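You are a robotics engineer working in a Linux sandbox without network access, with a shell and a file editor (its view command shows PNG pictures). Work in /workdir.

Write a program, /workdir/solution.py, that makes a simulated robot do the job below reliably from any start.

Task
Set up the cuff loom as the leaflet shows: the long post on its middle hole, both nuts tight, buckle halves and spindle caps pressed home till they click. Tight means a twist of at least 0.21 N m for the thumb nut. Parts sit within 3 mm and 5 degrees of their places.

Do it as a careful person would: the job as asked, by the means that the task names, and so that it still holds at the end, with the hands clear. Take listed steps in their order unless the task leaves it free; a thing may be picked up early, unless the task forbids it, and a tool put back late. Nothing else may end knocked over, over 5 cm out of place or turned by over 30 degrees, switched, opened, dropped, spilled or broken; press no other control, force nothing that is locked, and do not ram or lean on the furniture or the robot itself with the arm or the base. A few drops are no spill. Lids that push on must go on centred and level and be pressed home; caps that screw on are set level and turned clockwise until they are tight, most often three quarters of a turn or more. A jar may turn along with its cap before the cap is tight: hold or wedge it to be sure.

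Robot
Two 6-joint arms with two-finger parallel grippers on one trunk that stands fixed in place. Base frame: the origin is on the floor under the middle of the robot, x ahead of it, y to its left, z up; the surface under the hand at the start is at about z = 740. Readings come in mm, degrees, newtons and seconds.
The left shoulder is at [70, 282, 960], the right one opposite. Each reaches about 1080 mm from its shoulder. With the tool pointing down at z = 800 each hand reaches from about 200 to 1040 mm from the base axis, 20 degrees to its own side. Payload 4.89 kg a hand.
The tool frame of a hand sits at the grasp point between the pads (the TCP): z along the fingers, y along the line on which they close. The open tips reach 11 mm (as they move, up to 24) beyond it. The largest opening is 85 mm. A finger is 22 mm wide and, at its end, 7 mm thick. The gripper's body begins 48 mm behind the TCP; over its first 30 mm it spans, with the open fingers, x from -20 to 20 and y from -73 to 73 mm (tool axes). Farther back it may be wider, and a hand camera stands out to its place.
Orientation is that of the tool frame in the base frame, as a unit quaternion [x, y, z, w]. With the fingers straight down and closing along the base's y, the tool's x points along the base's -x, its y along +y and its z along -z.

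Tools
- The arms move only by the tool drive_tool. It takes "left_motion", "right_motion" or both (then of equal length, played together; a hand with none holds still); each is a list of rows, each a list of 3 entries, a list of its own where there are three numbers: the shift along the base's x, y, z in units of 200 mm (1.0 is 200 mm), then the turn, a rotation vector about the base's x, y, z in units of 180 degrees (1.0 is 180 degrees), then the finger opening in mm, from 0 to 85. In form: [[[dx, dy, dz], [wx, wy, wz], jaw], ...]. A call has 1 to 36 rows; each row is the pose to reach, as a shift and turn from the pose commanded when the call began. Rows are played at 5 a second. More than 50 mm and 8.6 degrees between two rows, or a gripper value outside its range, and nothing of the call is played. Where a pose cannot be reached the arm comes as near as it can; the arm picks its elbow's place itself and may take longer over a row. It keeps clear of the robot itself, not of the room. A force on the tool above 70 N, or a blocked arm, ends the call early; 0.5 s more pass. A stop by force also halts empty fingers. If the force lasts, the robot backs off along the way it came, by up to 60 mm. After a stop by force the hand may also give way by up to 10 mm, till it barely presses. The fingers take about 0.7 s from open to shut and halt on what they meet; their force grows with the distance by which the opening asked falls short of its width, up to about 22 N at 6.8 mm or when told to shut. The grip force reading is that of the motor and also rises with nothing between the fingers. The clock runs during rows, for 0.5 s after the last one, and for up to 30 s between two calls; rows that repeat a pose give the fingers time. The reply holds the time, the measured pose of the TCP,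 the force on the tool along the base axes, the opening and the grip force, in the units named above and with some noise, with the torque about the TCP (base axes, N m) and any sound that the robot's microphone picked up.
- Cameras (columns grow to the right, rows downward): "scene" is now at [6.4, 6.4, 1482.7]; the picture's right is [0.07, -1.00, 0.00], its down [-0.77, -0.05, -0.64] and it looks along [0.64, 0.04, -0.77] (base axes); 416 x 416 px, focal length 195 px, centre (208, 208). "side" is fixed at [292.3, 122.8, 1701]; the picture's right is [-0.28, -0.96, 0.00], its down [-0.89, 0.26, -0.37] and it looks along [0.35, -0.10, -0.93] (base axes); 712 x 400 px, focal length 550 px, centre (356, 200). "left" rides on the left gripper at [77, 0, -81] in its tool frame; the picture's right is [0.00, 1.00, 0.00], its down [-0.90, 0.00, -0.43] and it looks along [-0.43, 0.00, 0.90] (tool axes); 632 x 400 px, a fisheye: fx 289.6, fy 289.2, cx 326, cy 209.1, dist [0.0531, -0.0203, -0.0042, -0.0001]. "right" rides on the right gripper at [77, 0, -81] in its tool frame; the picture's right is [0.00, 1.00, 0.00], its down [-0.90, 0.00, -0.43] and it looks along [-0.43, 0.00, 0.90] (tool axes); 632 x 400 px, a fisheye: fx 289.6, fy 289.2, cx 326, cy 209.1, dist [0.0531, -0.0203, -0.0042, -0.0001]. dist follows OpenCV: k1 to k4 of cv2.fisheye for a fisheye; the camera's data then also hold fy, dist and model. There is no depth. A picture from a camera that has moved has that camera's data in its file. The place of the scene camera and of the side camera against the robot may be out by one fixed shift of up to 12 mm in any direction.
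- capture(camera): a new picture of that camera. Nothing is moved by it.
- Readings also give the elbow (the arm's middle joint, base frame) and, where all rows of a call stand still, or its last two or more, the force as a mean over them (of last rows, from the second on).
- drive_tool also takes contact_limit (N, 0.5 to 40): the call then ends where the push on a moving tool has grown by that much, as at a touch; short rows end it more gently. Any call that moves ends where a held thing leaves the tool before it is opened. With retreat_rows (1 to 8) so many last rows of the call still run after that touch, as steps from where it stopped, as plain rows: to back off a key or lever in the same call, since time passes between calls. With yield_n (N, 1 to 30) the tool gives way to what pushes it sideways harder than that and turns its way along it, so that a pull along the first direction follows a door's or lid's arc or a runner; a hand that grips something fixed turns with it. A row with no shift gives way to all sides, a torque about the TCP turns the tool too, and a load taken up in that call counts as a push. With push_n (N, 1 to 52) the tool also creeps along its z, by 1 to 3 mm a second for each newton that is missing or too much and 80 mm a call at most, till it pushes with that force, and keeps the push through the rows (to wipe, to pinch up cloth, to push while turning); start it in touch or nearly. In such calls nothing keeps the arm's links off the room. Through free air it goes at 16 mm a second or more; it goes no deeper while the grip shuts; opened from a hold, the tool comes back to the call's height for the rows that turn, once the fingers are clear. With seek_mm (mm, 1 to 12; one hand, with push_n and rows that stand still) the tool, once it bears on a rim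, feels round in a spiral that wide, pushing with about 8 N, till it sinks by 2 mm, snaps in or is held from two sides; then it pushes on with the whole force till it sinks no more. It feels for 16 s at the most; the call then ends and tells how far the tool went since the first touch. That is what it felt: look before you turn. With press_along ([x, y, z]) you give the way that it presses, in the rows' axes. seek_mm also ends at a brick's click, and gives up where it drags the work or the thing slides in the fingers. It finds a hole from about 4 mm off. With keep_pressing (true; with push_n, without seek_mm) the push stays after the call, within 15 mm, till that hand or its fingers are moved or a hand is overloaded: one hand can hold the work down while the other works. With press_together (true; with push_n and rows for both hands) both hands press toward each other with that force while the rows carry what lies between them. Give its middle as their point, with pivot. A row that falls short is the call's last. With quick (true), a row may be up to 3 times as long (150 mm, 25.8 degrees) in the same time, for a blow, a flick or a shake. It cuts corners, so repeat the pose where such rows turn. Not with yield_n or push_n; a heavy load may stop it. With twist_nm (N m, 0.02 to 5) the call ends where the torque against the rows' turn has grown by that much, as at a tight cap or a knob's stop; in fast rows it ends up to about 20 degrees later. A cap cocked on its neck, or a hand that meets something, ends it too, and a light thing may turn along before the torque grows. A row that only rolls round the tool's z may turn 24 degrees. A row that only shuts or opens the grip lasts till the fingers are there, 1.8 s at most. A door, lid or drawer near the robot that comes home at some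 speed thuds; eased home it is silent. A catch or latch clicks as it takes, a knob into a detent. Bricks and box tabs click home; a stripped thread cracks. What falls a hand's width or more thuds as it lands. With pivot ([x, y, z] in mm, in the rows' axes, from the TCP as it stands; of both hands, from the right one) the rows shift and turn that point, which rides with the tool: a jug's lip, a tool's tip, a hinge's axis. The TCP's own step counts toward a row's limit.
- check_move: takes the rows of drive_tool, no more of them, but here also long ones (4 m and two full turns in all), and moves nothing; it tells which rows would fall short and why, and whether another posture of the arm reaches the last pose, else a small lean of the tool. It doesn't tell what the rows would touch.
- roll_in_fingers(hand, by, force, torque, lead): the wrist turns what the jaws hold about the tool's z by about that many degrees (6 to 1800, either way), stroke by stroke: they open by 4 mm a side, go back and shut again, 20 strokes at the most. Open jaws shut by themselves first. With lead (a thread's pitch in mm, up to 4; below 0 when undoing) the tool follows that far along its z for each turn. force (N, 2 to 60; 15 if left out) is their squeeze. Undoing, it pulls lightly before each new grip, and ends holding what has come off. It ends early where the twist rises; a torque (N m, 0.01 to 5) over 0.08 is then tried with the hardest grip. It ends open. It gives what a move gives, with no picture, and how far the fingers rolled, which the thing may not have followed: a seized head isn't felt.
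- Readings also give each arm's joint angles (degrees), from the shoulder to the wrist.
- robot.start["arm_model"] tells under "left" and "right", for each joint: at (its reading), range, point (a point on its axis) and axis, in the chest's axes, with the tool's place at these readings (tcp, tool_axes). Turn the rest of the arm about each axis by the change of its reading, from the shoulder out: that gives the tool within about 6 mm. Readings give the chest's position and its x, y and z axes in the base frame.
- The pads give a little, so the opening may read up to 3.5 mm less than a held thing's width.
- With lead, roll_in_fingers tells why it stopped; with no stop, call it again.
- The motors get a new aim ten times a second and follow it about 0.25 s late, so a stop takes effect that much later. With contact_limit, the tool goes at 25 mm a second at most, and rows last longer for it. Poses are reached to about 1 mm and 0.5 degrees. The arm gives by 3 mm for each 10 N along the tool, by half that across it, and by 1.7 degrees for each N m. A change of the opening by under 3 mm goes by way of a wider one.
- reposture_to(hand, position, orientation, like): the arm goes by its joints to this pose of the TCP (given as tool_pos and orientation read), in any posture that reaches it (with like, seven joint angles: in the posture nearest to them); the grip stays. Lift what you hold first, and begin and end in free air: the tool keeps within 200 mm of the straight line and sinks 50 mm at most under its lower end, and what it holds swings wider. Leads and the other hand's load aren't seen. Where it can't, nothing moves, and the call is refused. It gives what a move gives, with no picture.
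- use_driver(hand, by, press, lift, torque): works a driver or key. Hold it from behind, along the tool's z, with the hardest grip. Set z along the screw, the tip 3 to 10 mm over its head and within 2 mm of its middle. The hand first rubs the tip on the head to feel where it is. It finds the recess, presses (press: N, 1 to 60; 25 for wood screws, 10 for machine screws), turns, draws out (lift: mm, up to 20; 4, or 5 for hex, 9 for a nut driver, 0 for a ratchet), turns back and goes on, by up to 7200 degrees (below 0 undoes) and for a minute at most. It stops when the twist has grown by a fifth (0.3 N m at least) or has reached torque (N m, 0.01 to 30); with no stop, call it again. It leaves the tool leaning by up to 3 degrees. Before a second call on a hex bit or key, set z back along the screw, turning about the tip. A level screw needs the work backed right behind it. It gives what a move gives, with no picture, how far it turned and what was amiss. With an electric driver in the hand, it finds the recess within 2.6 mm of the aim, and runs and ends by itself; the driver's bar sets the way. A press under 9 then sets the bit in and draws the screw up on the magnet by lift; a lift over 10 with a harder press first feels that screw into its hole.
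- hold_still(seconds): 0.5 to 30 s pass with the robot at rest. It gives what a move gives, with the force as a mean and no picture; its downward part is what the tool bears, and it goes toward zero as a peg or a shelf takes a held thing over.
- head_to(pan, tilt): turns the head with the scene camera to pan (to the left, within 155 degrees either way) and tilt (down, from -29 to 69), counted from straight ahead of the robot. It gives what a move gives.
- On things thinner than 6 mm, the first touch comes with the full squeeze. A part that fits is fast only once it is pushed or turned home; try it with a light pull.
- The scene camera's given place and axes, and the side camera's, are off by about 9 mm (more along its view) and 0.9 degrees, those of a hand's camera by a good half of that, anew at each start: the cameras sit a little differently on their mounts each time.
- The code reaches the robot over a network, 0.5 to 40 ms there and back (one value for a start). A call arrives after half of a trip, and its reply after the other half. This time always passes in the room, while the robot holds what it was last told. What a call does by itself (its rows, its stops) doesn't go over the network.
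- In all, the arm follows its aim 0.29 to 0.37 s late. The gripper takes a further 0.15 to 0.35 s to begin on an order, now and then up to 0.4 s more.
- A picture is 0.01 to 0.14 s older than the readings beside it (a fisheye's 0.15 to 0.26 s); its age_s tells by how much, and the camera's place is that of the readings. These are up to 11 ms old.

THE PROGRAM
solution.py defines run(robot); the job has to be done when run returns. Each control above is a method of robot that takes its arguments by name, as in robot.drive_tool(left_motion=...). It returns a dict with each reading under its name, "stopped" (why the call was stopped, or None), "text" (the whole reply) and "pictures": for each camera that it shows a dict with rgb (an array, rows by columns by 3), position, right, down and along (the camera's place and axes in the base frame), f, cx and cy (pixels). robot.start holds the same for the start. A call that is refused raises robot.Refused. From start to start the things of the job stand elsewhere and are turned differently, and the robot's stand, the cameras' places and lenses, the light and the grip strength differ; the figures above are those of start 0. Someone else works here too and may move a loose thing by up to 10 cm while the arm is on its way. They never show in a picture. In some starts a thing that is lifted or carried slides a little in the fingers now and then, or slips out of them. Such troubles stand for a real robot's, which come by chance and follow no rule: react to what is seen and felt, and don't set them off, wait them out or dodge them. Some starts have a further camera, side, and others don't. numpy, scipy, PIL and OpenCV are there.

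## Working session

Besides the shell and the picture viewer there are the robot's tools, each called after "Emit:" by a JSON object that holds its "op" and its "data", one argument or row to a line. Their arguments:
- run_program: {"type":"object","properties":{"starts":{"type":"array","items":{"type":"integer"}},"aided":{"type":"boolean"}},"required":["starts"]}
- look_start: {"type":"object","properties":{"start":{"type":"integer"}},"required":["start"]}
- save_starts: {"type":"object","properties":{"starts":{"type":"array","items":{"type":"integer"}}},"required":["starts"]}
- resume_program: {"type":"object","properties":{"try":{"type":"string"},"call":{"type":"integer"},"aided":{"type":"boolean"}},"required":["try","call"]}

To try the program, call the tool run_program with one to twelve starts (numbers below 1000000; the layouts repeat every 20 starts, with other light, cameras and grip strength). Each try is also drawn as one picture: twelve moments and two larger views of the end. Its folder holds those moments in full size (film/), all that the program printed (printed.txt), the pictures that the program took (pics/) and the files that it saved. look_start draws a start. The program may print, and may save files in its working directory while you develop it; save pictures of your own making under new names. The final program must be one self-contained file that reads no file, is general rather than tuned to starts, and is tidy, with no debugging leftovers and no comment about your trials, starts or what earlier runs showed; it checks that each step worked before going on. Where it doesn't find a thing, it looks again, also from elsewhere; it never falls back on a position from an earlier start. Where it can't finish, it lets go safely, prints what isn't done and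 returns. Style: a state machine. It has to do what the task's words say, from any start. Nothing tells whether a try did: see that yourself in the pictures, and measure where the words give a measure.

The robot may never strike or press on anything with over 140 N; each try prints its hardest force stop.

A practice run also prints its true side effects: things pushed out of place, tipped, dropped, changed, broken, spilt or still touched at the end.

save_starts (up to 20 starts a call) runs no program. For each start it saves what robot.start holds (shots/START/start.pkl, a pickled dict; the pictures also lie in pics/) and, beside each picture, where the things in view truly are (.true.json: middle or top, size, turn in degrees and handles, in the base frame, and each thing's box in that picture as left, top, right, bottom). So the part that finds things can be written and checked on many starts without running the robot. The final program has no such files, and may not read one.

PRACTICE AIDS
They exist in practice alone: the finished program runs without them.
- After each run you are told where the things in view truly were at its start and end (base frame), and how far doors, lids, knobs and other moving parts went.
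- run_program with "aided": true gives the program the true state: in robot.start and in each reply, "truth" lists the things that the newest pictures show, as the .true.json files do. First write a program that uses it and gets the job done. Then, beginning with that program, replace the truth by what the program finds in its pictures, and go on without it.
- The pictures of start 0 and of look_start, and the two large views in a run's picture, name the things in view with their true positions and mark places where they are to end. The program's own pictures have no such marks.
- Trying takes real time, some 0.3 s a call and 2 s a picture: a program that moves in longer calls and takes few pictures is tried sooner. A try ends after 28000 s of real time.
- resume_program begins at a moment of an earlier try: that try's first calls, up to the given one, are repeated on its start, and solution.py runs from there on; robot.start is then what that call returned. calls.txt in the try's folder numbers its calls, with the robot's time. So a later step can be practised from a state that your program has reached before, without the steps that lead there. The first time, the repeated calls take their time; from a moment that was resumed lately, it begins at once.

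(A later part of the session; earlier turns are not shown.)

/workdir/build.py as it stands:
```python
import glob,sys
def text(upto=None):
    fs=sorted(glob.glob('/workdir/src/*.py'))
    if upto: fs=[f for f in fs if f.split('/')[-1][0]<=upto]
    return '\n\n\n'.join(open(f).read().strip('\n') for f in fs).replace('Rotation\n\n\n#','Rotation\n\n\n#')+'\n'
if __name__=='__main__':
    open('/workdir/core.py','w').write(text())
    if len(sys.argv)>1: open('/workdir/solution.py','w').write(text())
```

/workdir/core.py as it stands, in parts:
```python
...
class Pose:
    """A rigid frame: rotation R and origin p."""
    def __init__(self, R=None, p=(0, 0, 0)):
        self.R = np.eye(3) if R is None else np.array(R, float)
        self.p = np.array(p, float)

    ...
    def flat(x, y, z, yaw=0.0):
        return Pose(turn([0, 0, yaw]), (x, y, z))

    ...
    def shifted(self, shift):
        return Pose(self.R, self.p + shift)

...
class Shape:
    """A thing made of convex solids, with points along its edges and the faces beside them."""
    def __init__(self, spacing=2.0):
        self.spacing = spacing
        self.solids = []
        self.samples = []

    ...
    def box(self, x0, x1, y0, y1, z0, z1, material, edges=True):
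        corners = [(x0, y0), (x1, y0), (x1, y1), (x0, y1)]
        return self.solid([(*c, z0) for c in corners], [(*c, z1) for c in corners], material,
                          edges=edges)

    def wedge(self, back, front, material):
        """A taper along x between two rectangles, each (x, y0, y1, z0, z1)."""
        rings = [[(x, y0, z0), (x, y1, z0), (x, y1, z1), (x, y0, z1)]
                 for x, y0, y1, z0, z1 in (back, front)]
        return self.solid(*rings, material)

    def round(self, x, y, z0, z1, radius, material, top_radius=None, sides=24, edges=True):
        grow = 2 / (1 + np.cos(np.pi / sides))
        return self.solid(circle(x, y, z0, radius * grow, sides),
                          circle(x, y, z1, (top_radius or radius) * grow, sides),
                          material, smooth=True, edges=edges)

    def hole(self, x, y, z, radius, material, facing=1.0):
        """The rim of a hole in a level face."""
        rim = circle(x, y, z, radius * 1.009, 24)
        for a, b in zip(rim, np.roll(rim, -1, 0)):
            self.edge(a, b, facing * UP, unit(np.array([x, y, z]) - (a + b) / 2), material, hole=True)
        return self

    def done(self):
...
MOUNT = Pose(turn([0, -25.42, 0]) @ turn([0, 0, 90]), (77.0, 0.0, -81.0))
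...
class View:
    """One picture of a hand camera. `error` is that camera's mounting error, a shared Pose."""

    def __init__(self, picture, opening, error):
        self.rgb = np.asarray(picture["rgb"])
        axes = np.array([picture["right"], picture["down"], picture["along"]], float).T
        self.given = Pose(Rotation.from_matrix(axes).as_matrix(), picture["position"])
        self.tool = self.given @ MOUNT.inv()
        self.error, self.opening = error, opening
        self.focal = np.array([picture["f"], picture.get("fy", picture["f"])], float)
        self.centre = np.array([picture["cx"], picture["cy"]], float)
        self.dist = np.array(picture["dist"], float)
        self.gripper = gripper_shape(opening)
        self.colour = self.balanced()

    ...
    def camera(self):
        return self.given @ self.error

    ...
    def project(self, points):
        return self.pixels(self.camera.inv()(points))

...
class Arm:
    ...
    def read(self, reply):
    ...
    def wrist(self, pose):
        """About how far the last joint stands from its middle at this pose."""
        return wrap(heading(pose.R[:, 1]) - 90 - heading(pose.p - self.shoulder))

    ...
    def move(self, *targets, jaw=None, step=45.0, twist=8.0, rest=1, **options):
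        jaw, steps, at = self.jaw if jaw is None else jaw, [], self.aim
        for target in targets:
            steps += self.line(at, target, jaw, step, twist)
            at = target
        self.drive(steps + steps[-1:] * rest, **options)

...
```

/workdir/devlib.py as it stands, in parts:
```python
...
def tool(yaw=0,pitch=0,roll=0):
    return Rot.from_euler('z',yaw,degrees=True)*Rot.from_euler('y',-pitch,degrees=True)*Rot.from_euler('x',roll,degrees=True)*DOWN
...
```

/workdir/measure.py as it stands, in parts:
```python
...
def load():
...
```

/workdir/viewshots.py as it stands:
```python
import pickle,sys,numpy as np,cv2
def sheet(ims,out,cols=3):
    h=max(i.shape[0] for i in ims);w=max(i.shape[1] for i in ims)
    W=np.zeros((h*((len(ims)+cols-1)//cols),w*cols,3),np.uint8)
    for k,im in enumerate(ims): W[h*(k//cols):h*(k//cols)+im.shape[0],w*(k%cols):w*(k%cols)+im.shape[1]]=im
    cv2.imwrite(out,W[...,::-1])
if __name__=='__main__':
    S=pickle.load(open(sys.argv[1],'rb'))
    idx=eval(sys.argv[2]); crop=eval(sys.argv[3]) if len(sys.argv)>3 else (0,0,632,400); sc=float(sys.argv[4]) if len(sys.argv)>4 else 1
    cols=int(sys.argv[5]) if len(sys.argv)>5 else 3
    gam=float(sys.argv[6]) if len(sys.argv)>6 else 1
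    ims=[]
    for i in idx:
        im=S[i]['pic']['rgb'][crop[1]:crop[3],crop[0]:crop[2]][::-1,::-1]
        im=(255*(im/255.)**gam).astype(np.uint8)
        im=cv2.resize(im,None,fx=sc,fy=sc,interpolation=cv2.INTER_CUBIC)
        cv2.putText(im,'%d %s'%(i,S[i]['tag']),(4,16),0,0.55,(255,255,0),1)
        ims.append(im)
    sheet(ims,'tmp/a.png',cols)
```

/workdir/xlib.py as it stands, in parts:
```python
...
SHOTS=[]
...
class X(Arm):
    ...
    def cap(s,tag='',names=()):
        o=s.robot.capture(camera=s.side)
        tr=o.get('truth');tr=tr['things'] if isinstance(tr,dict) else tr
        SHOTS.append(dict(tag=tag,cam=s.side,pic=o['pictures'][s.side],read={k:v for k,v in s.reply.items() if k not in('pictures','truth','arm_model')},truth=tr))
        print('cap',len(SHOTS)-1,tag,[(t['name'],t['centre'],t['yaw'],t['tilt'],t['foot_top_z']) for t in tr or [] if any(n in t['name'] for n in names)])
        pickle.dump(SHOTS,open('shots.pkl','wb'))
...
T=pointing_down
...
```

View /workdir/tmp/a.png

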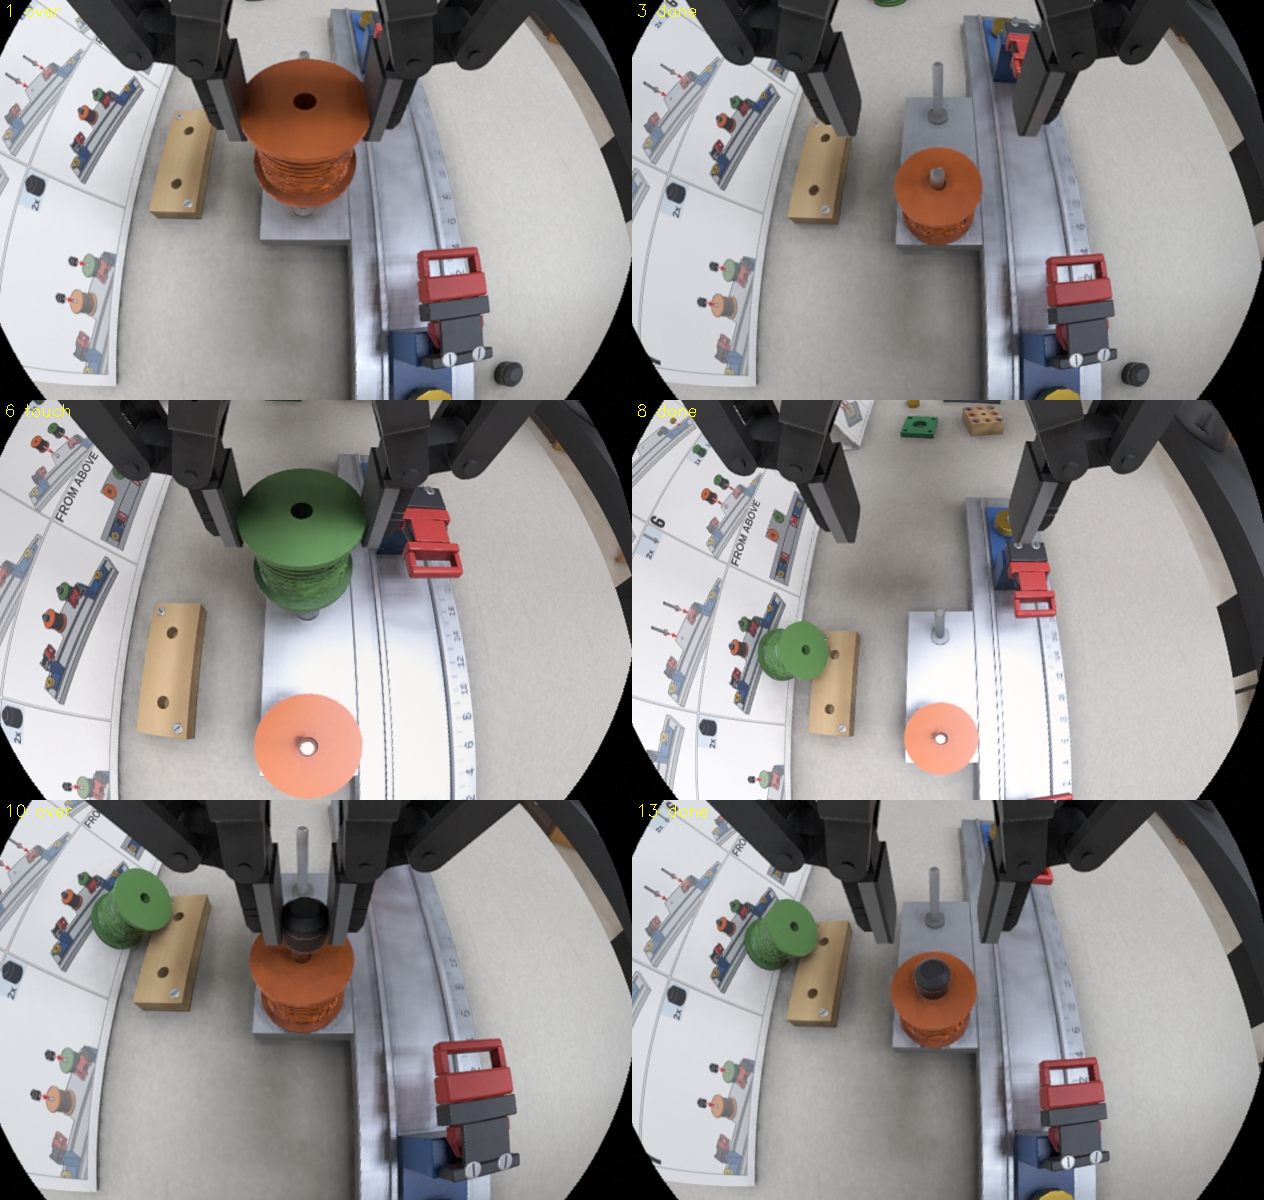

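```bash
cd /workdir && cat > solution.py <<'EOF'
import sys,time; sys.path.insert(0,'/workdir')
from xlib import *
import xlib
def run(robot):
    L=X(robot,'left');R=X(robot,'right');L.quiet=R.quiet=True
    for A in (L,R):
        SHOTS.append(dict(tag='start',cam=A.side,pic=robot.start['pictures'][A.side],read={k:v for k,v in robot.start.items() if k not in('pictures','truth','arm_model')},truth=robot.start['truth']))
    R.move(T([600,-440,1030],-90),rest=2);R.cap('survey')
    L.move(T([600,150,1030],90),rest=2);L.cap('survey')
    L.move(T([600,440,1030],90),rest=2);L.cap('survey')
    R.move(T([600,-150,1030],-90),rest=2);R.cap('survey')
    R.move(T([480,-480,1000],180))
    th={}
    for s in SHOTS:
        tr=s['truth'];tr=tr['things'] if isinstance(tr,dict) else tr
        for t in tr: th[(t['name'],tuple(t['centre']))]=t
    for A in (L,R):
        mine=[t for t in th.values() if (t['centre'][1]>0)==(A is L) and t['name'] in('red buckle tongue','red buckle socket','thumb nut','spindle cap','orange bobbin','green bobbin','ball post')]
        post=[t for t in th.values() if t['name']==('long post' if A is L else 'short post')][0]
        c=np.array([*post['centre'][:2],0.])
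        for yaw,z,back in ((105,880,20),(180,960,70),(255,880,20)):
            P=T(c+[0,0,z],yaw);P=P.shifted(-back*P.R[:,0])
            A.move(P,rest=2);A.cap('cal')
        for t in mine:
            try: A.move(T([*t['centre'][:2],t['foot_top_z'][1]+95],180),jaw=70,rest=2);A.cap('near '+t['name'])
            except Fault as e: print(e,t)
        if A is L:
            sp=[t for t in th.values() if t['name']=='bobbin spindle']
            A.move(T([*sp[0]['centre'][:2],890],180),jaw=30,rest=2);A.cap('near spindle')
        bed=[t for t in th.values() if t['name']=='cuff loom bed'][0]
        B=Pose.flat(*bed['centre'][:2],740,bed['yaw'])@Pose.flat(0,-31,0)
        u=-185 if A is L else 165
        A.move(T(B([u,0,130]),B.yaw+(180 if A is L else 0) if abs(A.wrist(T(B([u,0,130]),B.yaw+(180 if A is L else 0))))<160 else 180),rest=2);A.cap('stud')
        A.move(T([480,480*A.sign,1000],180))
EOF
sed -i "s/        print('cap',len(SHOTS)-1,tag,/        if not s.quiet: print('cap',len(SHOTS)-1,tag,/" xlib.py
```

```text
(no output)
```

Emit:
{"op": "run_program", "data": {
  "starts": [21,22,23,26,29,37],
  "aided": true
}}

```text
start 21: the program ran to its end; ended at 72 s after 47 calls; force stops 0; side effects: none; picture: runs/016_start21/film.png
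truly, at the start (base frame, mm): cuff loom bed middle [494.0, 89.0, 761.0], turned -78.0 degrees; short post middle [660.0, -36.0, 770.0], turned 93.0 degrees; long post middle [683.0, 274.0, 770.0], turned -124.0 degrees; bobbin spindle middle [698.0, 126.0, 781.0], turned 90.0 degrees; orange bobbin middle [693.0, 406.0, 762.0], turned -96.0 degrees; bobbin spindle middle [698.0, 74.0, 781.0], turned 90.0 degrees; green bobbin middle [643.0, -192.0, 762.0], turned 73.0 degrees; red buckle tongue middle [499.0, -193.0, 746.0], turned -9.0 degrees; red buckle socket middle [421.0, 384.0, 746.0], turned -139.0 degrees; thumb nut middle [620.0, 448.0, 747.0], turned -42.0 degrees; thumb nut middle [436.0, -224.0, 747.0], turned 117.0 degrees; spindle cap middle [652.0, 65.0, 749.0], turned -168.0 degrees; spindle cap middle [751.0, -112.0, 749.0], turned 54.0 degrees; guide plate middle [628.0, -300.0, 745.0], turned -98.0 degrees; pin block middle [523.0, -310.0, 752.0], turned -78.0 degrees; white sample bracelet middle [544.0, 573.0, 749.0], turned -58.0 degrees
truly, at the end (base frame, mm): cuff loom bed middle [494.0, 89.0, 761.0], turned -78.0 degrees; short post middle [660.0, -36.0, 770.0], turned 93.0 degrees; long post middle [683.0, 274.0, 770.0], turned -124.0 degrees; bobbin spindle middle [698.0, 126.0, 781.0], turned 90.0 degrees; orange bobbin middle [693.0, 406.0, 762.0], turned -96.0 degrees; bobbin spindle middle [698.0, 74.0, 781.0], turned 90.0 degrees; green bobbin middle [643.0, -192.0, 762.0], turned 73.0 degrees; red buckle tongue middle [499.0, -193.0, 746.0], turned -9.0 degrees; red buckle socket middle [421.0, 384.0, 746.0], turned -139.0 degrees; thumb nut middle [620.0, 448.0, 747.0], turned -42.0 degrees; thumb nut middle [436.0,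 -224.0, 747.0], turned 117.0 degrees; spindle cap middle [652.0, 65.0, 749.0], turned -168.0 degrees; spindle cap middle [751.0, -112.0, 749.0], turned 54.0 degrees; frame pin middle [515.0, -592.0, 801.0], turned 90.0 degrees; frame pin middle [550.0, -611.0, 801.0], turned 90.0 degrees; purple sample bracelet middle [422.0, 577.0, 749.0], turned 132.0 degrees

start 22: the program ran to its end; ended at 73 s after 47 calls; force stops 0; side effects: fist leaflet was pushed out of place; picture: runs/016_start22/film.png
truly, at the start (base frame, mm): cuff loom bed middle [572.0, -103.0, 761.0], turned -97.0 degrees; short post middle [748.0, -220.0, 770.0], turned 77.0 degrees; long post middle [738.0, 121.0, 770.0], turned -88.0 degrees; bobbin spindle middle [798.0, -74.0, 781.0], turned 90.0 degrees; orange bobbin middle [498.0, 247.0, 762.0], turned 5.0 degrees; bobbin spindle middle [798.0, -126.0, 781.0], turned 90.0 degrees; green bobbin middle [833.0, -281.0, 762.0], turned 131.0 degrees; red buckle tongue middle [733.0, -337.0, 746.0], turned -20.0 degrees; red buckle socket middle [598.0, 175.0, 746.0], turned 175.0 degrees; thumb nut middle [816.0, 33.0, 747.0], turned 82.0 degrees; thumb nut middle [838.0, -23.0, 747.0], turned -125.0 degrees; spindle cap middle [640.0, 278.0, 749.0], turned 22.0 degrees; spindle cap middle [943.0, -327.0, 749.0], turned 125.0 degrees; pin block middle [623.0, -510.0, 752.0], turned -78.0 degrees; guide plate middle [728.0, -500.0, 745.0], turned -98.0 degrees; ball post middle [743.0, -585.0, 756.0], turned -90.0 degrees
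truly, at the end (base frame, mm): cuff loom bed middle [572.0, -103.0, 761.0], turned -97.0 degrees; short post middle [748.0, -220.0, 770.0], turned 77.0 degrees; long post middle [738.0, 121.0, 770.0], turned -88.0 degrees; bobbin spindle middle [798.0, -74.0, 781.0], turned 90.0 degrees; orange bobbin middle [498.0, 247.0, 762.0], turned 5.0 degrees; bobbin spindle middle [798.0, -126.0, 781.0], turned 90.0 degrees; green bobbin middle [833.0, -281.0, 762.0], turned 131.0 degrees; red buckle tongue middle [733.0, -337.0, 746.0], turned -20.0 degrees; red buckle socket middle [598.0, 175.0, 746.0], turned 175.0 degrees; thumb nut middle [816.0, 33.0, 747.0], turned 82.0 degrees; thumb nut middle [838.0, -23.0, 747.0], turned -125.0 degrees; spindle cap middle [640.0, 278.0, 749.0], turned 22.0 degrees; spindle cap middle [943.0, -327.0, 749.0], turned 125.0 degrees; teal tier middle [543.0, 500.0, 761.0], turned -86.0 degrees; yellow sample bracelet middle [406.0, 503.0, 749.0], turned -128.0 degrees; purple sample bracelet middle [522.0, 377.0, 749.0], turned 132.0 degrees

start 23: the program ran to its end; ended at 72 s after 47 calls; force stops 0; side effects: none; picture: runs/016_start23/film.png
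truly, at the start (base frame, mm): cuff loom bed middle [554.0, 50.0, 761.0], turned -90.0 degrees; short post middle [652.0, -70.0, 770.0], turned 110.0 degrees; long post middle [633.0, 214.0, 770.0], turned -101.0 degrees; bobbin spindle middle [698.0, 76.0, 781.0], turned 90.0 degrees; orange bobbin middle [742.0, 166.0, 762.0], turned 24.0 degrees; bobbin spindle middle [698.0, 24.0, 781.0], turned 90.0 degrees; green bobbin middle [685.0, -171.0, 762.0], turned -164.0 degrees; red buckle tongue middle [540.0, -234.0, 746.0], turned -4.0 degrees; red buckle socket middle [654.0, 328.0, 746.0], turned -154.0 degrees; thumb nut middle [392.0, 139.0, 747.0], turned -166.0 degrees; thumb nut middle [603.0, -222.0, 747.0], turned 12.0 degrees; spindle cap middle [705.0, 232.0, 749.0], turned 70.0 degrees; spindle cap middle [441.0, -132.0, 749.0], turned -111.0 degrees; pin block middle [523.0, -360.0, 752.0], turned -78.0 degrees; guide plate middle [628.0, -350.0, 745.0], turned -98.0 degrees; white sample bracelet middle [544.0, 523.0, 749.0], turned -58.0 degrees
truly, at the end (base frame, mm): cuff loom bed middle [554.0, 50.0, 761.0], turned -90.0 degrees; short post middle [652.0, -70.0, 770.0], turned 110.0 degrees; long post middle [633.0, 214.0, 770.0], turned -101.0 degrees; bobbin spindle middle [698.0, 76.0, 781.0], turned 90.0 degrees; orange bobbin middle [742.0, 166.0, 762.0], turned 24.0 degrees; bobbin spindle middle [698.0, 24.0, 781.0], turned 90.0 degrees; green bobbin middle [685.0, -171.0, 762.0], turned -164.0 degrees; red buckle tongue middle [540.0, -234.0, 746.0], turned -4.0 degrees; red buckle socket middle [654.0, 328.0, 746.0], turned -154.0 degrees; thumb nut middle [392.0, 139.0, 747.0], turned -166.0 degrees; thumb nut middle [603.0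, -222.0, 747.0], turned 12.0 degrees; spindle cap middle [705.0, 232.0, 749.0], turned 70.0 degrees; spindle cap middle [441.0, -132.0, 749.0], turned -111.0 degrees; frame pin middle [515.0, -642.0, 801.0], turned 90.0 degrees; purple sample bracelet middle [422.0, 527.0, 749.0], turned 132.0 degrees; white sample bracelet middle [544.0, 523.0, 749.0], turned -58.0 degrees

start 26: the program ran to its end; ended at 68 s after 47 calls; force stops 0; side effects: none; picture: runs/016_start26/film.png
truly, at the start (base frame, mm): cuff loom bed middle [604.0, 0.0, 761.0], turned -90.0 degrees; short post middle [680.0, -153.0, 770.0], turned 87.0 degrees; long post middle [668.0, 212.0, 770.0], turned -87.0 degrees; bobbin spindle middle [748.0, 26.0, 781.0], turned 90.0 degrees; orange bobbin middle [646.0, 346.0, 762.0], turned -83.0 degrees; bobbin spindle middle [748.0, -26.0, 781.0], turned 90.0 degrees; green bobbin middle [799.0, -177.0, 762.0], turned -102.0 degrees; red buckle tongue middle [549.0, -289.0, 746.0], turned 16.0 degrees; red buckle socket middle [495.0, 307.0, 746.0], turned 170.0 degrees; thumb nut middle [742.0, 196.0, 747.0], turned 124.0 degrees; thumb nut middle [679.0, -319.0, 747.0], turned -9.0 degrees; spindle cap middle [752.0, 133.0, 749.0], turned 132.0 degrees; spindle cap middle [720.0, 68.0, 749.0], turned -44.0 degrees; guide plate middle [678.0, -400.0, 745.0], turned -98.0 degrees; ball post middle [693.0, -485.0, 756.0], turned -90.0 degrees; pin block middle [573.0, -410.0, 752.0], turned -78.0 degrees
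truly, at the end (base frame, mm): cuff loom bed middle [604.0, 0.0, 761.0], turned -90.0 degrees; short post middle [680.0, -153.0, 770.0], turned 87.0 degrees; long post middle [668.0, 212.0, 770.0], turned -87.0 degrees; bobbin spindle middle [748.0, 26.0, 781.0], turned 90.0 degrees; orange bobbin middle [646.0, 346.0, 762.0], turned -83.0 degrees; bobbin spindle middle [748.0, -26.0, 781.0], turned 90.0 degrees; green bobbin middle [799.0, -177.0, 762.0], turned -102.0 degrees; red buckle tongue middle [549.0, -289.0, 746.0], turned 16.0 degrees; red buckle socket middle [495.0, 307.0, 746.0], turned 170.0 degrees; thumb nut middle [742.0, 196.0, 747.0], turned 124.0 degrees; thumb nut middle [679.0, -319.0, 747.0], turned -9.0 degrees; spindle cap middle [752.0, 133.0, 749.0], turned 132.0 degrees; spindle cap middle [720.0, 68.0, 749.0], turned -44.0 degrees; purple sample bracelet middle [471.0, 477.0, 749.0], turned 132.0 degrees; pin block middle [573.0, -410.0, 752.0], turned -78.0 degrees; white sample bracelet middle [594.0, 473.0, 749.0], turned -58.0 degrees

start 29: the program ran to its end; ended at 70 s after 47 calls; force stops 0; side effects: none; picture: runs/016_start29/film.png
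truly, at the start (base frame, mm): cuff loom bed middle [654.0, 50.0, 761.0], turned -90.0 degrees; short post middle [721.0, -114.0, 770.0], turned 89.0 degrees; long post middle [760.0, 191.0, 770.0], turned -89.0 degrees; bobbin spindle middle [798.0, 76.0, 781.0], turned 90.0 degrees; orange bobbin middle [794.0, -122.0, 762.0], turned -84.0 degrees; bobbin spindle middle [798.0, 24.0, 781.0], turned 90.0 degrees; green bobbin middle [444.0, -162.0, 762.0], turned -47.0 degrees; red buckle tongue middle [621.0, -271.0, 746.0], turned -14.0 degrees; red buckle socket middle [696.0, 310.0, 746.0], turned -175.0 degrees; thumb nut middle [738.0, 367.0, 747.0], turned -119.0 degrees; thumb nut middle [540.0, -66.0, 747.0], turned -73.0 degrees; spindle cap middle [819.0, 183.0, 749.0], turned -178.0 degrees; spindle cap middle [546.0, -295.0, 749.0], turned -152.0 degrees; white sample bracelet middle [644.0, 523.0, 749.0], turned -58.0 degrees; pin block middle [623.0, -360.0, 752.0], turned -78.0 degrees; purple sample bracelet middle [522.0, 527.0, 749.0], turned 132.0 degrees
truly, at the end (base frame, mm): cuff loom bed middle [654.0, 50.0, 761.0], turned -90.0 degrees; short post middle [721.0, -114.0, 770.0], turned 89.0 degrees; long post middle [760.0, 191.0, 770.0], turned -89.0 degrees; bobbin spindle middle [798.0, 76.0, 781.0], turned 90.0 degrees; orange bobbin middle [794.0, -122.0, 762.0], turned -84.0 degrees; bobbin spindle middle [798.0, 24.0, 781.0], turned 90.0 degrees; green bobbin middle [444.0, -162.0, 762.0], turned -47.0 degrees; red buckle tongue middle [621.0, -271.0, 746.0], turned -14.0 degrees; red buckle socket middle [696.0, 310.0, 746.0], turned -175.0 degrees; thumb nut middle [738.0, 367.0, 747.0], turned -119.0 degrees; thumb nut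 middle [540.0, -66.0, 747.0], turned -73.0 degrees; spindle cap middle [819.0, 183.0, 749.0], turned -178.0 degrees; spindle cap middle [546.0, -295.0, 749.0], turned -152.0 degrees; purple sample bracelet middle [522.0, 527.0, 749.0], turned 132.0 degrees; pink tier middle [398.0, 530.0, 761.0], turned -103.0 degrees; frame pin middle [615.0, -642.0, 801.0], turned 90.0 degrees

start 37: the program ran to its end; ended at 74 s after 47 calls; force stops 0; side effects: none; picture: runs/016_start37/film.png
truly, at the start (base frame, mm): cuff loom bed middle [532.0, -13.0, 761.0], turned 179.0 degrees; short post middle [612.0, -190.0, 770.0], turned 117.0 degrees; long post middle [735.0, 222.0, 770.0], turned -82.0 degrees; bobbin spindle middle [798.0, 26.0, 781.0], turned 90.0 degrees; orange bobbin middle [808.0, 242.0, 762.0], turned -85.0 degrees; bobbin spindle middle [798.0, -26.0, 781.0], turned 90.0 degrees; green bobbin middle [721.0, -240.0, 762.0], turned -50.0 degrees; red buckle tongue middle [500.0, -286.0, 746.0], turned -45.0 degrees; red buckle socket middle [574.0, 305.0, 746.0], turned -155.0 degrees; thumb nut middle [543.0, 378.0, 747.0], turned 170.0 degrees; thumb nut middle [750.0, -137.0, 747.0], turned -155.0 degrees; spindle cap middle [647.0, 124.0, 749.0], turned 103.0 degrees; spindle cap middle [801.0, -321.0, 749.0], turned 8.0 degrees; pin block middle [623.0, -410.0, 752.0], turned -78.0 degrees; white sample bracelet middle [644.0, 473.0, 749.0], turned -58.0 degrees; purple sample bracelet middle [522.0, 477.0, 749.0], turned 132.0 degrees
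truly, at the end (base frame, mm): cuff loom bed middle [532.0, -13.0, 761.0], turned 179.0 degrees; short post middle [612.0, -190.0, 770.0], turned 117.0 degrees; long post middle [735.0, 222.0, 770.0], turned -82.0 degrees; bobbin spindle middle [798.0, 26.0, 781.0], turned 90.0 degrees; orange bobbin middle [808.0, 242.0, 762.0], turned -85.0 degrees; bobbin spindle middle [798.0, -26.0, 781.0], turned 90.0 degrees; green bobbin middle [721.0, -240.0, 762.0], turned -50.0 degrees; red buckle tongue middle [500.0, -286.0, 746.0], turned -45.0 degrees; red buckle socket middle [574.0, 305.0, 746.0], turned -155.0 degrees; thumb nut middle [543.0, 378.0, 747.0], turned 170.0 degrees; thumb nut middle [750.0, -137.0, 747.0], turned -155.0 degrees; spindle cap middle [647.0, 124.0, 749.0], turned 103.0 degrees; spindle cap middle [801.0, -321.0, 749.0], turned 8.0 degrees; purple sample bracelet middle [522.0, 477.0, 749.0], turned 132.0 degrees; pink tier middle [398.0, 480.0, 761.0], turned -103.0 degrees; teal tier middle [543.0, 600.0, 761.0], turned -86.0 degrees
```

```bash
ls /workdir/runs
```

```text
002_start17
003_start0
004_start0
005_start0
006_start0
007_start0
008_start0
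009_start0
010_start0
011_start0
012_start0
013_start0
014_start0
015_start0
016_start21
016_start22
016_start23
016_start26
016_start29
016_start37
```

```bash
cd /workdir && for d in runs/016_*; do echo $d $(stat -c '%y' $d/solution.py | cut -c12-19) $(stat -c '%y' $d/pics/* | sort | sed -n '1p;$p' | cut -c12-19) $(stat -c '%y' $d/shots.pkl | cut -c12-19); cat $d/printed.txt; done; python3 - <<'EOF'
import pickle,glob
for f in sorted(glob.glob('/workdir/runs/016_*/shots.pkl')):
    S=pickle.load(open(f,'rb'));T={}
    for s in S:
        tr=s['truth'];tr=tr['things'] if isinstance(tr,dict) else tr
        for t in tr:T[t['name']]=t
    print(f,[(t['name'],t['centre'],t['size'],t['yaw'],t['tilt']) for t in T.values() if t['foot_top_z'][1]>830])
print([(t['name'],t['centre'],t['size']) for t in T.values()])
EOF
```

```text
runs/016_start21 19:59:36 00:00:00 00:00:00 20:01:41
runs/016_start22 19:59:36 00:00:00 00:00:00 20:01:44
runs/016_start23 19:59:32 00:00:00 00:00:00 20:01:38
runs/016_start26 19:59:36 00:00:00 00:00:00 20:01:39
runs/016_start29 20:00:21 00:00:00 00:00:00 20:02:15
runs/016_start37 20:00:13 00:00:00 00:00:00 20:02:16
/workdir/runs/016_start21/shots.pkl [('frame pin', [550.0, -611.0, 801.0], [8.0, 8.0, 115.0], 90.0, 0), ('cuff loom leaflet', [913.0, 150.0, 873.0], [420.0, 193.0, 265.0], -89.0, 0)]
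/workdir/runs/016_start22/shots.pkl [('cuff loom leaflet', [1005.0, -21.0, 873.0], [420.0, 193.0, 265.0], -93.0, 0)]
/workdir/runs/016_start23/shots.pkl [('frame pin', [550.0, -661.0, 801.0], [8.0, 8.0, 115.0], 90.0, 0), ('cuff loom leaflet', [913.0, -7.0, 873.0], [420.0, 193.0, 265.0], -90.0, 0)]
/workdir/runs/016_start26/shots.pkl [('cuff loom leaflet', [952.0, 101.0, 873.0], [420.0, 193.0, 265.0], -90.0, 0)]
/workdir/runs/016_start29/shots.pkl [('frame pin', [615.0, -642.0, 801.0], [8.0, 8.0, 115.0], 90.0, 0), ('cuff loom leaflet', [977.0, 142.0, 873.0], [420.0, 193.0, 265.0], -94.0, 0)]
/workdir/runs/016_start37/shots.pkl [('frame pin', [615.0, -692.0, 801.0], [8.0, 8.0, 115.0], 90.0, 0), ('cuff loom leaflet', [971.0, -81.0, 873.0], [420.0, 193.0, 265.0], -91.0, 0)]
[('cuff loom bed', [532.0, -13.0, 761.0], [440.0, 148.0, 42.0]), ('short post', [612.0, -190.0, 770.0], [61.0, 40.0, 79.0]), ('long post', [735.0, 222.0, 770.0], [61.0, 40.0, 131.0]), ('bobbin spindle', [798.0, -26.0, 781.0], [18.0, 18.0, 75.0]), ('orange bobbin', [808.0, 242.0, 762.0], [52.0, 52.0, 44.0]), ('green bobbin', [721.0, -240.0, 762.0], [52.0, 52.0, 44.0]), ('red buckle tongue', [500.0, -286.0, 746.0], [13.0, 34.0, 50.0]), ('red buckle socket', [574.0, 305.0, 746.0], [13.0, 34.0, 46.0]), ('thumb nut', [750.0, -137.0, 747.0], [30.0, 30.0, 15.0]), ('spindle cap', [801.0, -321.0, 749.0], [20.0, 20.0, 18.0]), ('pin block', [623.0, -410.0, 752.0], [56.0, 56.0, 25.0]), ('white sample bracelet', [644.0, 473.0, 749.0], [79.0, 72.0, 22.0]), ('purple sample bracelet', [522.0, 477.0, 749.0], [93.0, 84.0, 22.0]), ('ball post', [743.0, -485.0, 756.0], [22.0, 22.0, 32.0]), ('guide plate', [728.0, -400.0, 745.0], [54.0, 54.0, 10.0]), ('teal tier', [543.0, 600.0, 761.0], [101.0, 101.0, 43.0]), ('frame pin', [615.0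, -692.0, 801.0], [8.0, 8.0, 115.0]), ('pink tier', [398.0, 480.0, 761.0], [89.0, 89.0, 43.0]), ('cuff loom leaflet', [971.0, -81.0, 873.0], [420.0, 193.0, 265.0]), ('large core ball', [753.0, -565.0, 768.0], [38.0, 38.0, 38.0])]
```

View /workdir/runs/016_start22/film.png

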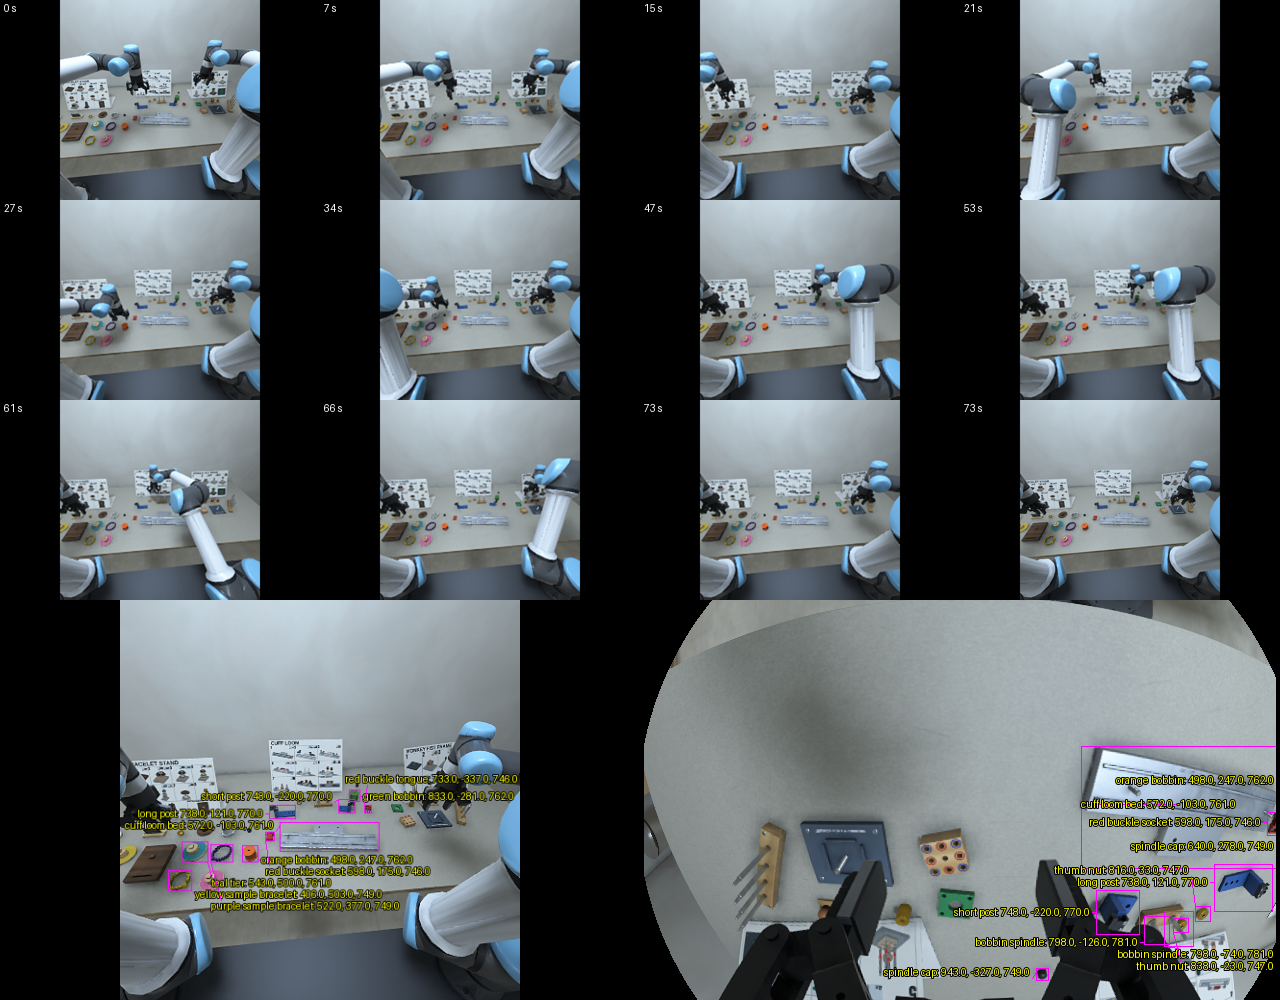

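```bash
cd /workdir
python3 viewshots.py runs/016_start21/shots.pkl "[0,1,2,3,4,5]" "(0,0,632,400)" 1.1 2 1
```

```text
(no output)
```

View /workdir/tmp/a.png

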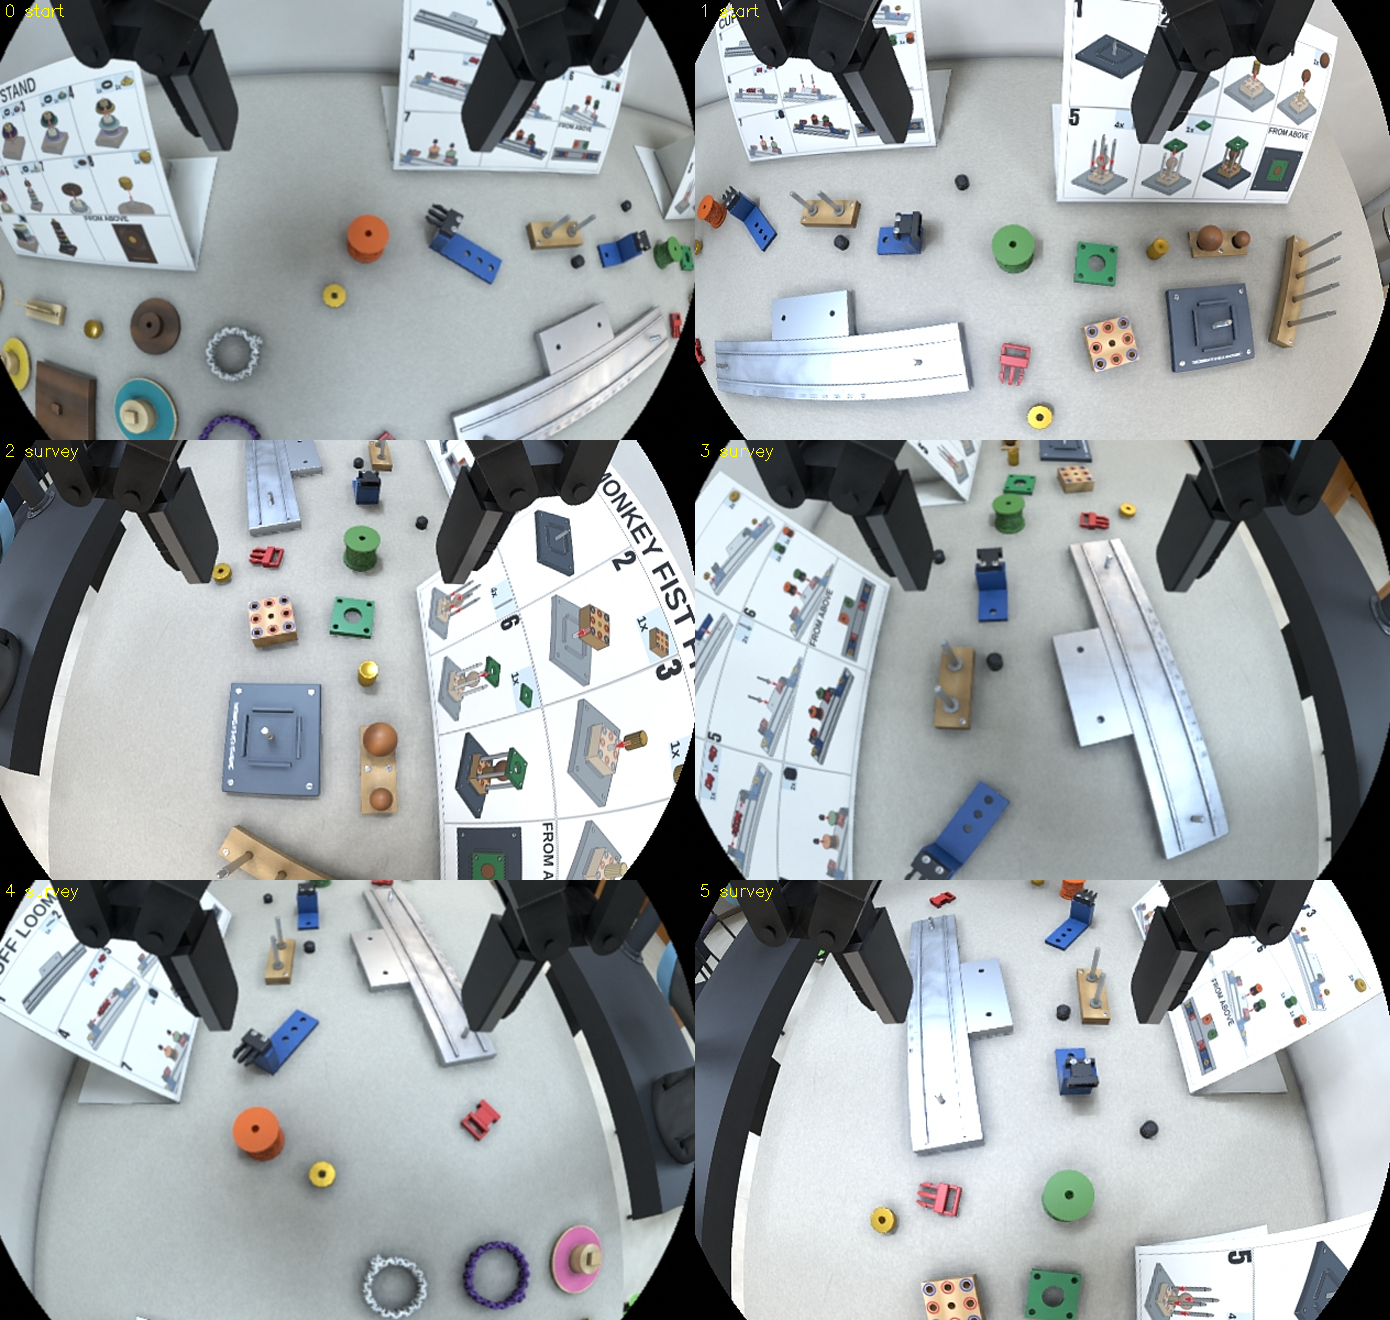

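```bash
cd /workdir && python3 - <<'EOF'
s=open('src/d_view.py').read()
old=s[s.index('    def __init__(self, picture, opening, error):'):s.index('        self.focal =')]
new='''    def __init__(self, picture, tool, opening, error):
        self.rgb = np.asarray(picture["rgb"])
        self.tool, self.error, self.opening = tool, error, opening
'''
s=s.replace(old,new).replace("return self.given @ self.error","return self.tool @ MOUNT @ self.error")
open('src/d_view.py','w').write(s)
EOF
cat > src/c_shape2.py <<'EOF'
# ----------------------------------------------------------------------------- the kit

BED_TOP, STUD_TOP, FOOT, BUCKLE_BASE, BUCKLE = 18.0, 42.0, 8.0, 48.5, 12.6
STUDS = {"short": -185.0, "long": 165.0}
TAB_HOLES = {"orange": (-45.0, 75.0), "green": (45.0, 75.0)}


def bed_shape():
    """The origin is under the long plate's middle; x runs to the long post, y to the tab."""
    shape = Shape(5.0).box(-219.5, 219.5, -41.8, 41.8, 0, 17.7, "metal")
    shape.box(-69.7, 69.7, 41.8, 104.7, 0, 17.7, "metal")
    for side in (1, -1):
        shape.box(-215, 215, side * 21, side * 25, 17.7, 21.8, "metal")
    shape.spacing = 1.5
    for x, y in TAB_HOLES.values():
        shape.hole(x, y, BED_TOP, 4.2, "metal")
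    for x in STUDS.values():
        shape.round(x, 0, BED_TOP, STUD_TOP, 3.7, "metal", sides=16)
    return shape.done()


def add_prongs(shape, x, z, material):
    low, high, tip = z - 3.6, z + 3.6, (z - 2.05, z + 2.05)
    shape.box(x, x + 20, -2.4, 2.4, low, high, material)
    shape.wedge((x + 20, -2.4, 2.4, low, high), (x + 24.3, -1.35, 1.35, *tip), material)
    for side in (1, -1):
        shape.box(x, x + 10.5, side * 9.7, side * 12.6, low, high, material)
        shape.box(x + 10.5, x + 15.5, side * 9.7, side * 13.8, low, high, material)
        shape.wedge((x + 15.5, side * 9.7, side * 13.8, low, high),
                    (x + 23.4, side * 8.1, side * 10.3, *tip), material)
    return shape


def add_socket(shape, x, z, material):
    top = z + BUCKLE
    shape.box(x - 8.4, x, -16.7, 16.7, z, top, material)
    shape.box(x - 31.4, x - 26.2, -16.7, 16.7, z, top, material)
    shape.box(x - 26.2, x - 8.4, -11.4, 11.4, z + 0.4, z + 2, material)
    return shape.box(x - 26.2, x - 8.4, -11.4, 11.4, top - 2, top - 0.4, material)


def add_loop(shape, x):
    for side in (1, -1):
        shape.box(x - 9.6, x, side * 13.3, side * 16.7, 3.3, 9.5, "red")
    return shape.box(x - 13.8, x - 9.6, -16.7, 16.7, 3.3, 9.5, "red")


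def post_shape(foot_length, holes):
    """The origin is under the tower's middle; x is the way that the buckle faces."""
    shape = Shape(1.5).box(-foot_length, 8.5, -20, 20, 0, FOOT, "blue")
    shape.box(-8.5, 8.5, -20, 20, FOOT, BUCKLE_BASE, "blue")
    for x in holes:
        shape.hole(x, 0, FOOT, 4.7, "blue")
    return shape


def long_post_shape():
    shape = post_shape(96.2, (-44.2, -64.3, -84.4))
    shape.box(-9.3, 10.3, -16.7, 16.7, BUCKLE_BASE, BUCKLE_BASE + BUCKLE, "black")
    return add_prongs(shape, 10.3, BUCKLE_BASE + BUCKLE / 2, "black").done()


def short_post_shape():
    return add_socket(post_shape(55.75, (-44.0,)), 22.7, BUCKLE_BASE, "black").done()


def tongue_shape():
    shape = Shape(1.5).box(-11.4, 0, -16.6, 16.6, 0, BUCKLE, "red")
    return add_loop(add_prongs(shape, 0, BUCKLE / 2, "red"), -11.4).done()


def socket_shape():
    return add_loop(add_socket(Shape(1.5), 0, 0, "red"), -31.5).done()


def nut_shape():
    shape = Shape(1.5).round(0, 0, 5, 15, 14.6, "brass").round(0, 0, 0, 5, 7.7, "brass")
    return shape.hole(0, 0, 15, 4.2, "brass").hole(0, 0, 0, 4.2, "brass", -1).done()


def spindle_shape():
    shape = Shape(1.5).round(0, 0, 0, 14, 4, "metal", sides=16).round(0, 0, 14, 18, 9, "metal")
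    return shape.round(0, 0, 18, 75, 4, "metal", sides=16).done()


def bobbin_shape(colour):
    shape = Shape(2.0).round(0, 0, 3.2, 40.8, 22.4, colour)
    shape.round(0, 0, 0, 3.2, 26, colour, sides=48).round(0, 0, 40.8, 44, 26, colour, sides=48)
    return shape.hole(0, 0, 44, 4.45, colour).hole(0, 0, 0, 4.45, colour, -1).done()


def cap_shape():
    return Shape(1.5).round(0, 0, 0, 13.5, 10, "black").round(0, 0, 13.5, 17.8, 10, "black", 6.1).done()


def block_shape():
    """The wooden block in which the spindles are kept, 26 mm either way along x."""
    return Shape(2.0).box(-49.7, 49.7, -19.7, 19.7, 0, 15.7, "wood").done()
EOF
python3 build.py
cat > off.py <<'EOF'
from core import *
import core,pickle,glob,time
from viewshots import sheet
np.set_printoptions(suppress=True,precision=2,linewidth=200)
def load(path):
    S=pickle.load(open(path,'rb'));err={'left':Pose(),'right':Pose()};V=[];T={}
    for s in S:
        h=s['cam'];r=s['read']
        v=View(s['pic'],Pose(Rotation.from_quat(r[h+'_orientation']).as_matrix(),r[h+'_tool_pos']),r[h+'_width'],err[h]);v.tag=s['tag'];v.side=h
        tr=s['truth'] or [];tr=tr['things'] if isinstance(tr,dict) else tr
        v.truth=tr
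        for t in tr:T[(t['name'],tuple(t['centre']))]=t
        V.append(v)
    return V,list(T.values()),err
RUNS=sorted(glob.glob('/workdir/runs/016_*/shots.pkl'))
EOF
python3 - <<'EOF'
from off import *
ims=[]
for p in RUNS:
    V,T,err=load(p)
    for v in V:
        if v.tag.startswith('near') and len(ims)<72:
            uv=v.project(v.tool([0,0,100])).astype(int)
            c=v.colour[uv[1]-50:uv[1]+50,uv[0]-50:uv[0]+50][::-1,::-1]
            ims.append(cv2.resize(np.clip(c,0,255).astype(np.uint8),None,fx=1.2,fy=1.2))
sheet(ims,'tmp/a.png',11)
EOF
```

```text
(no output)
```

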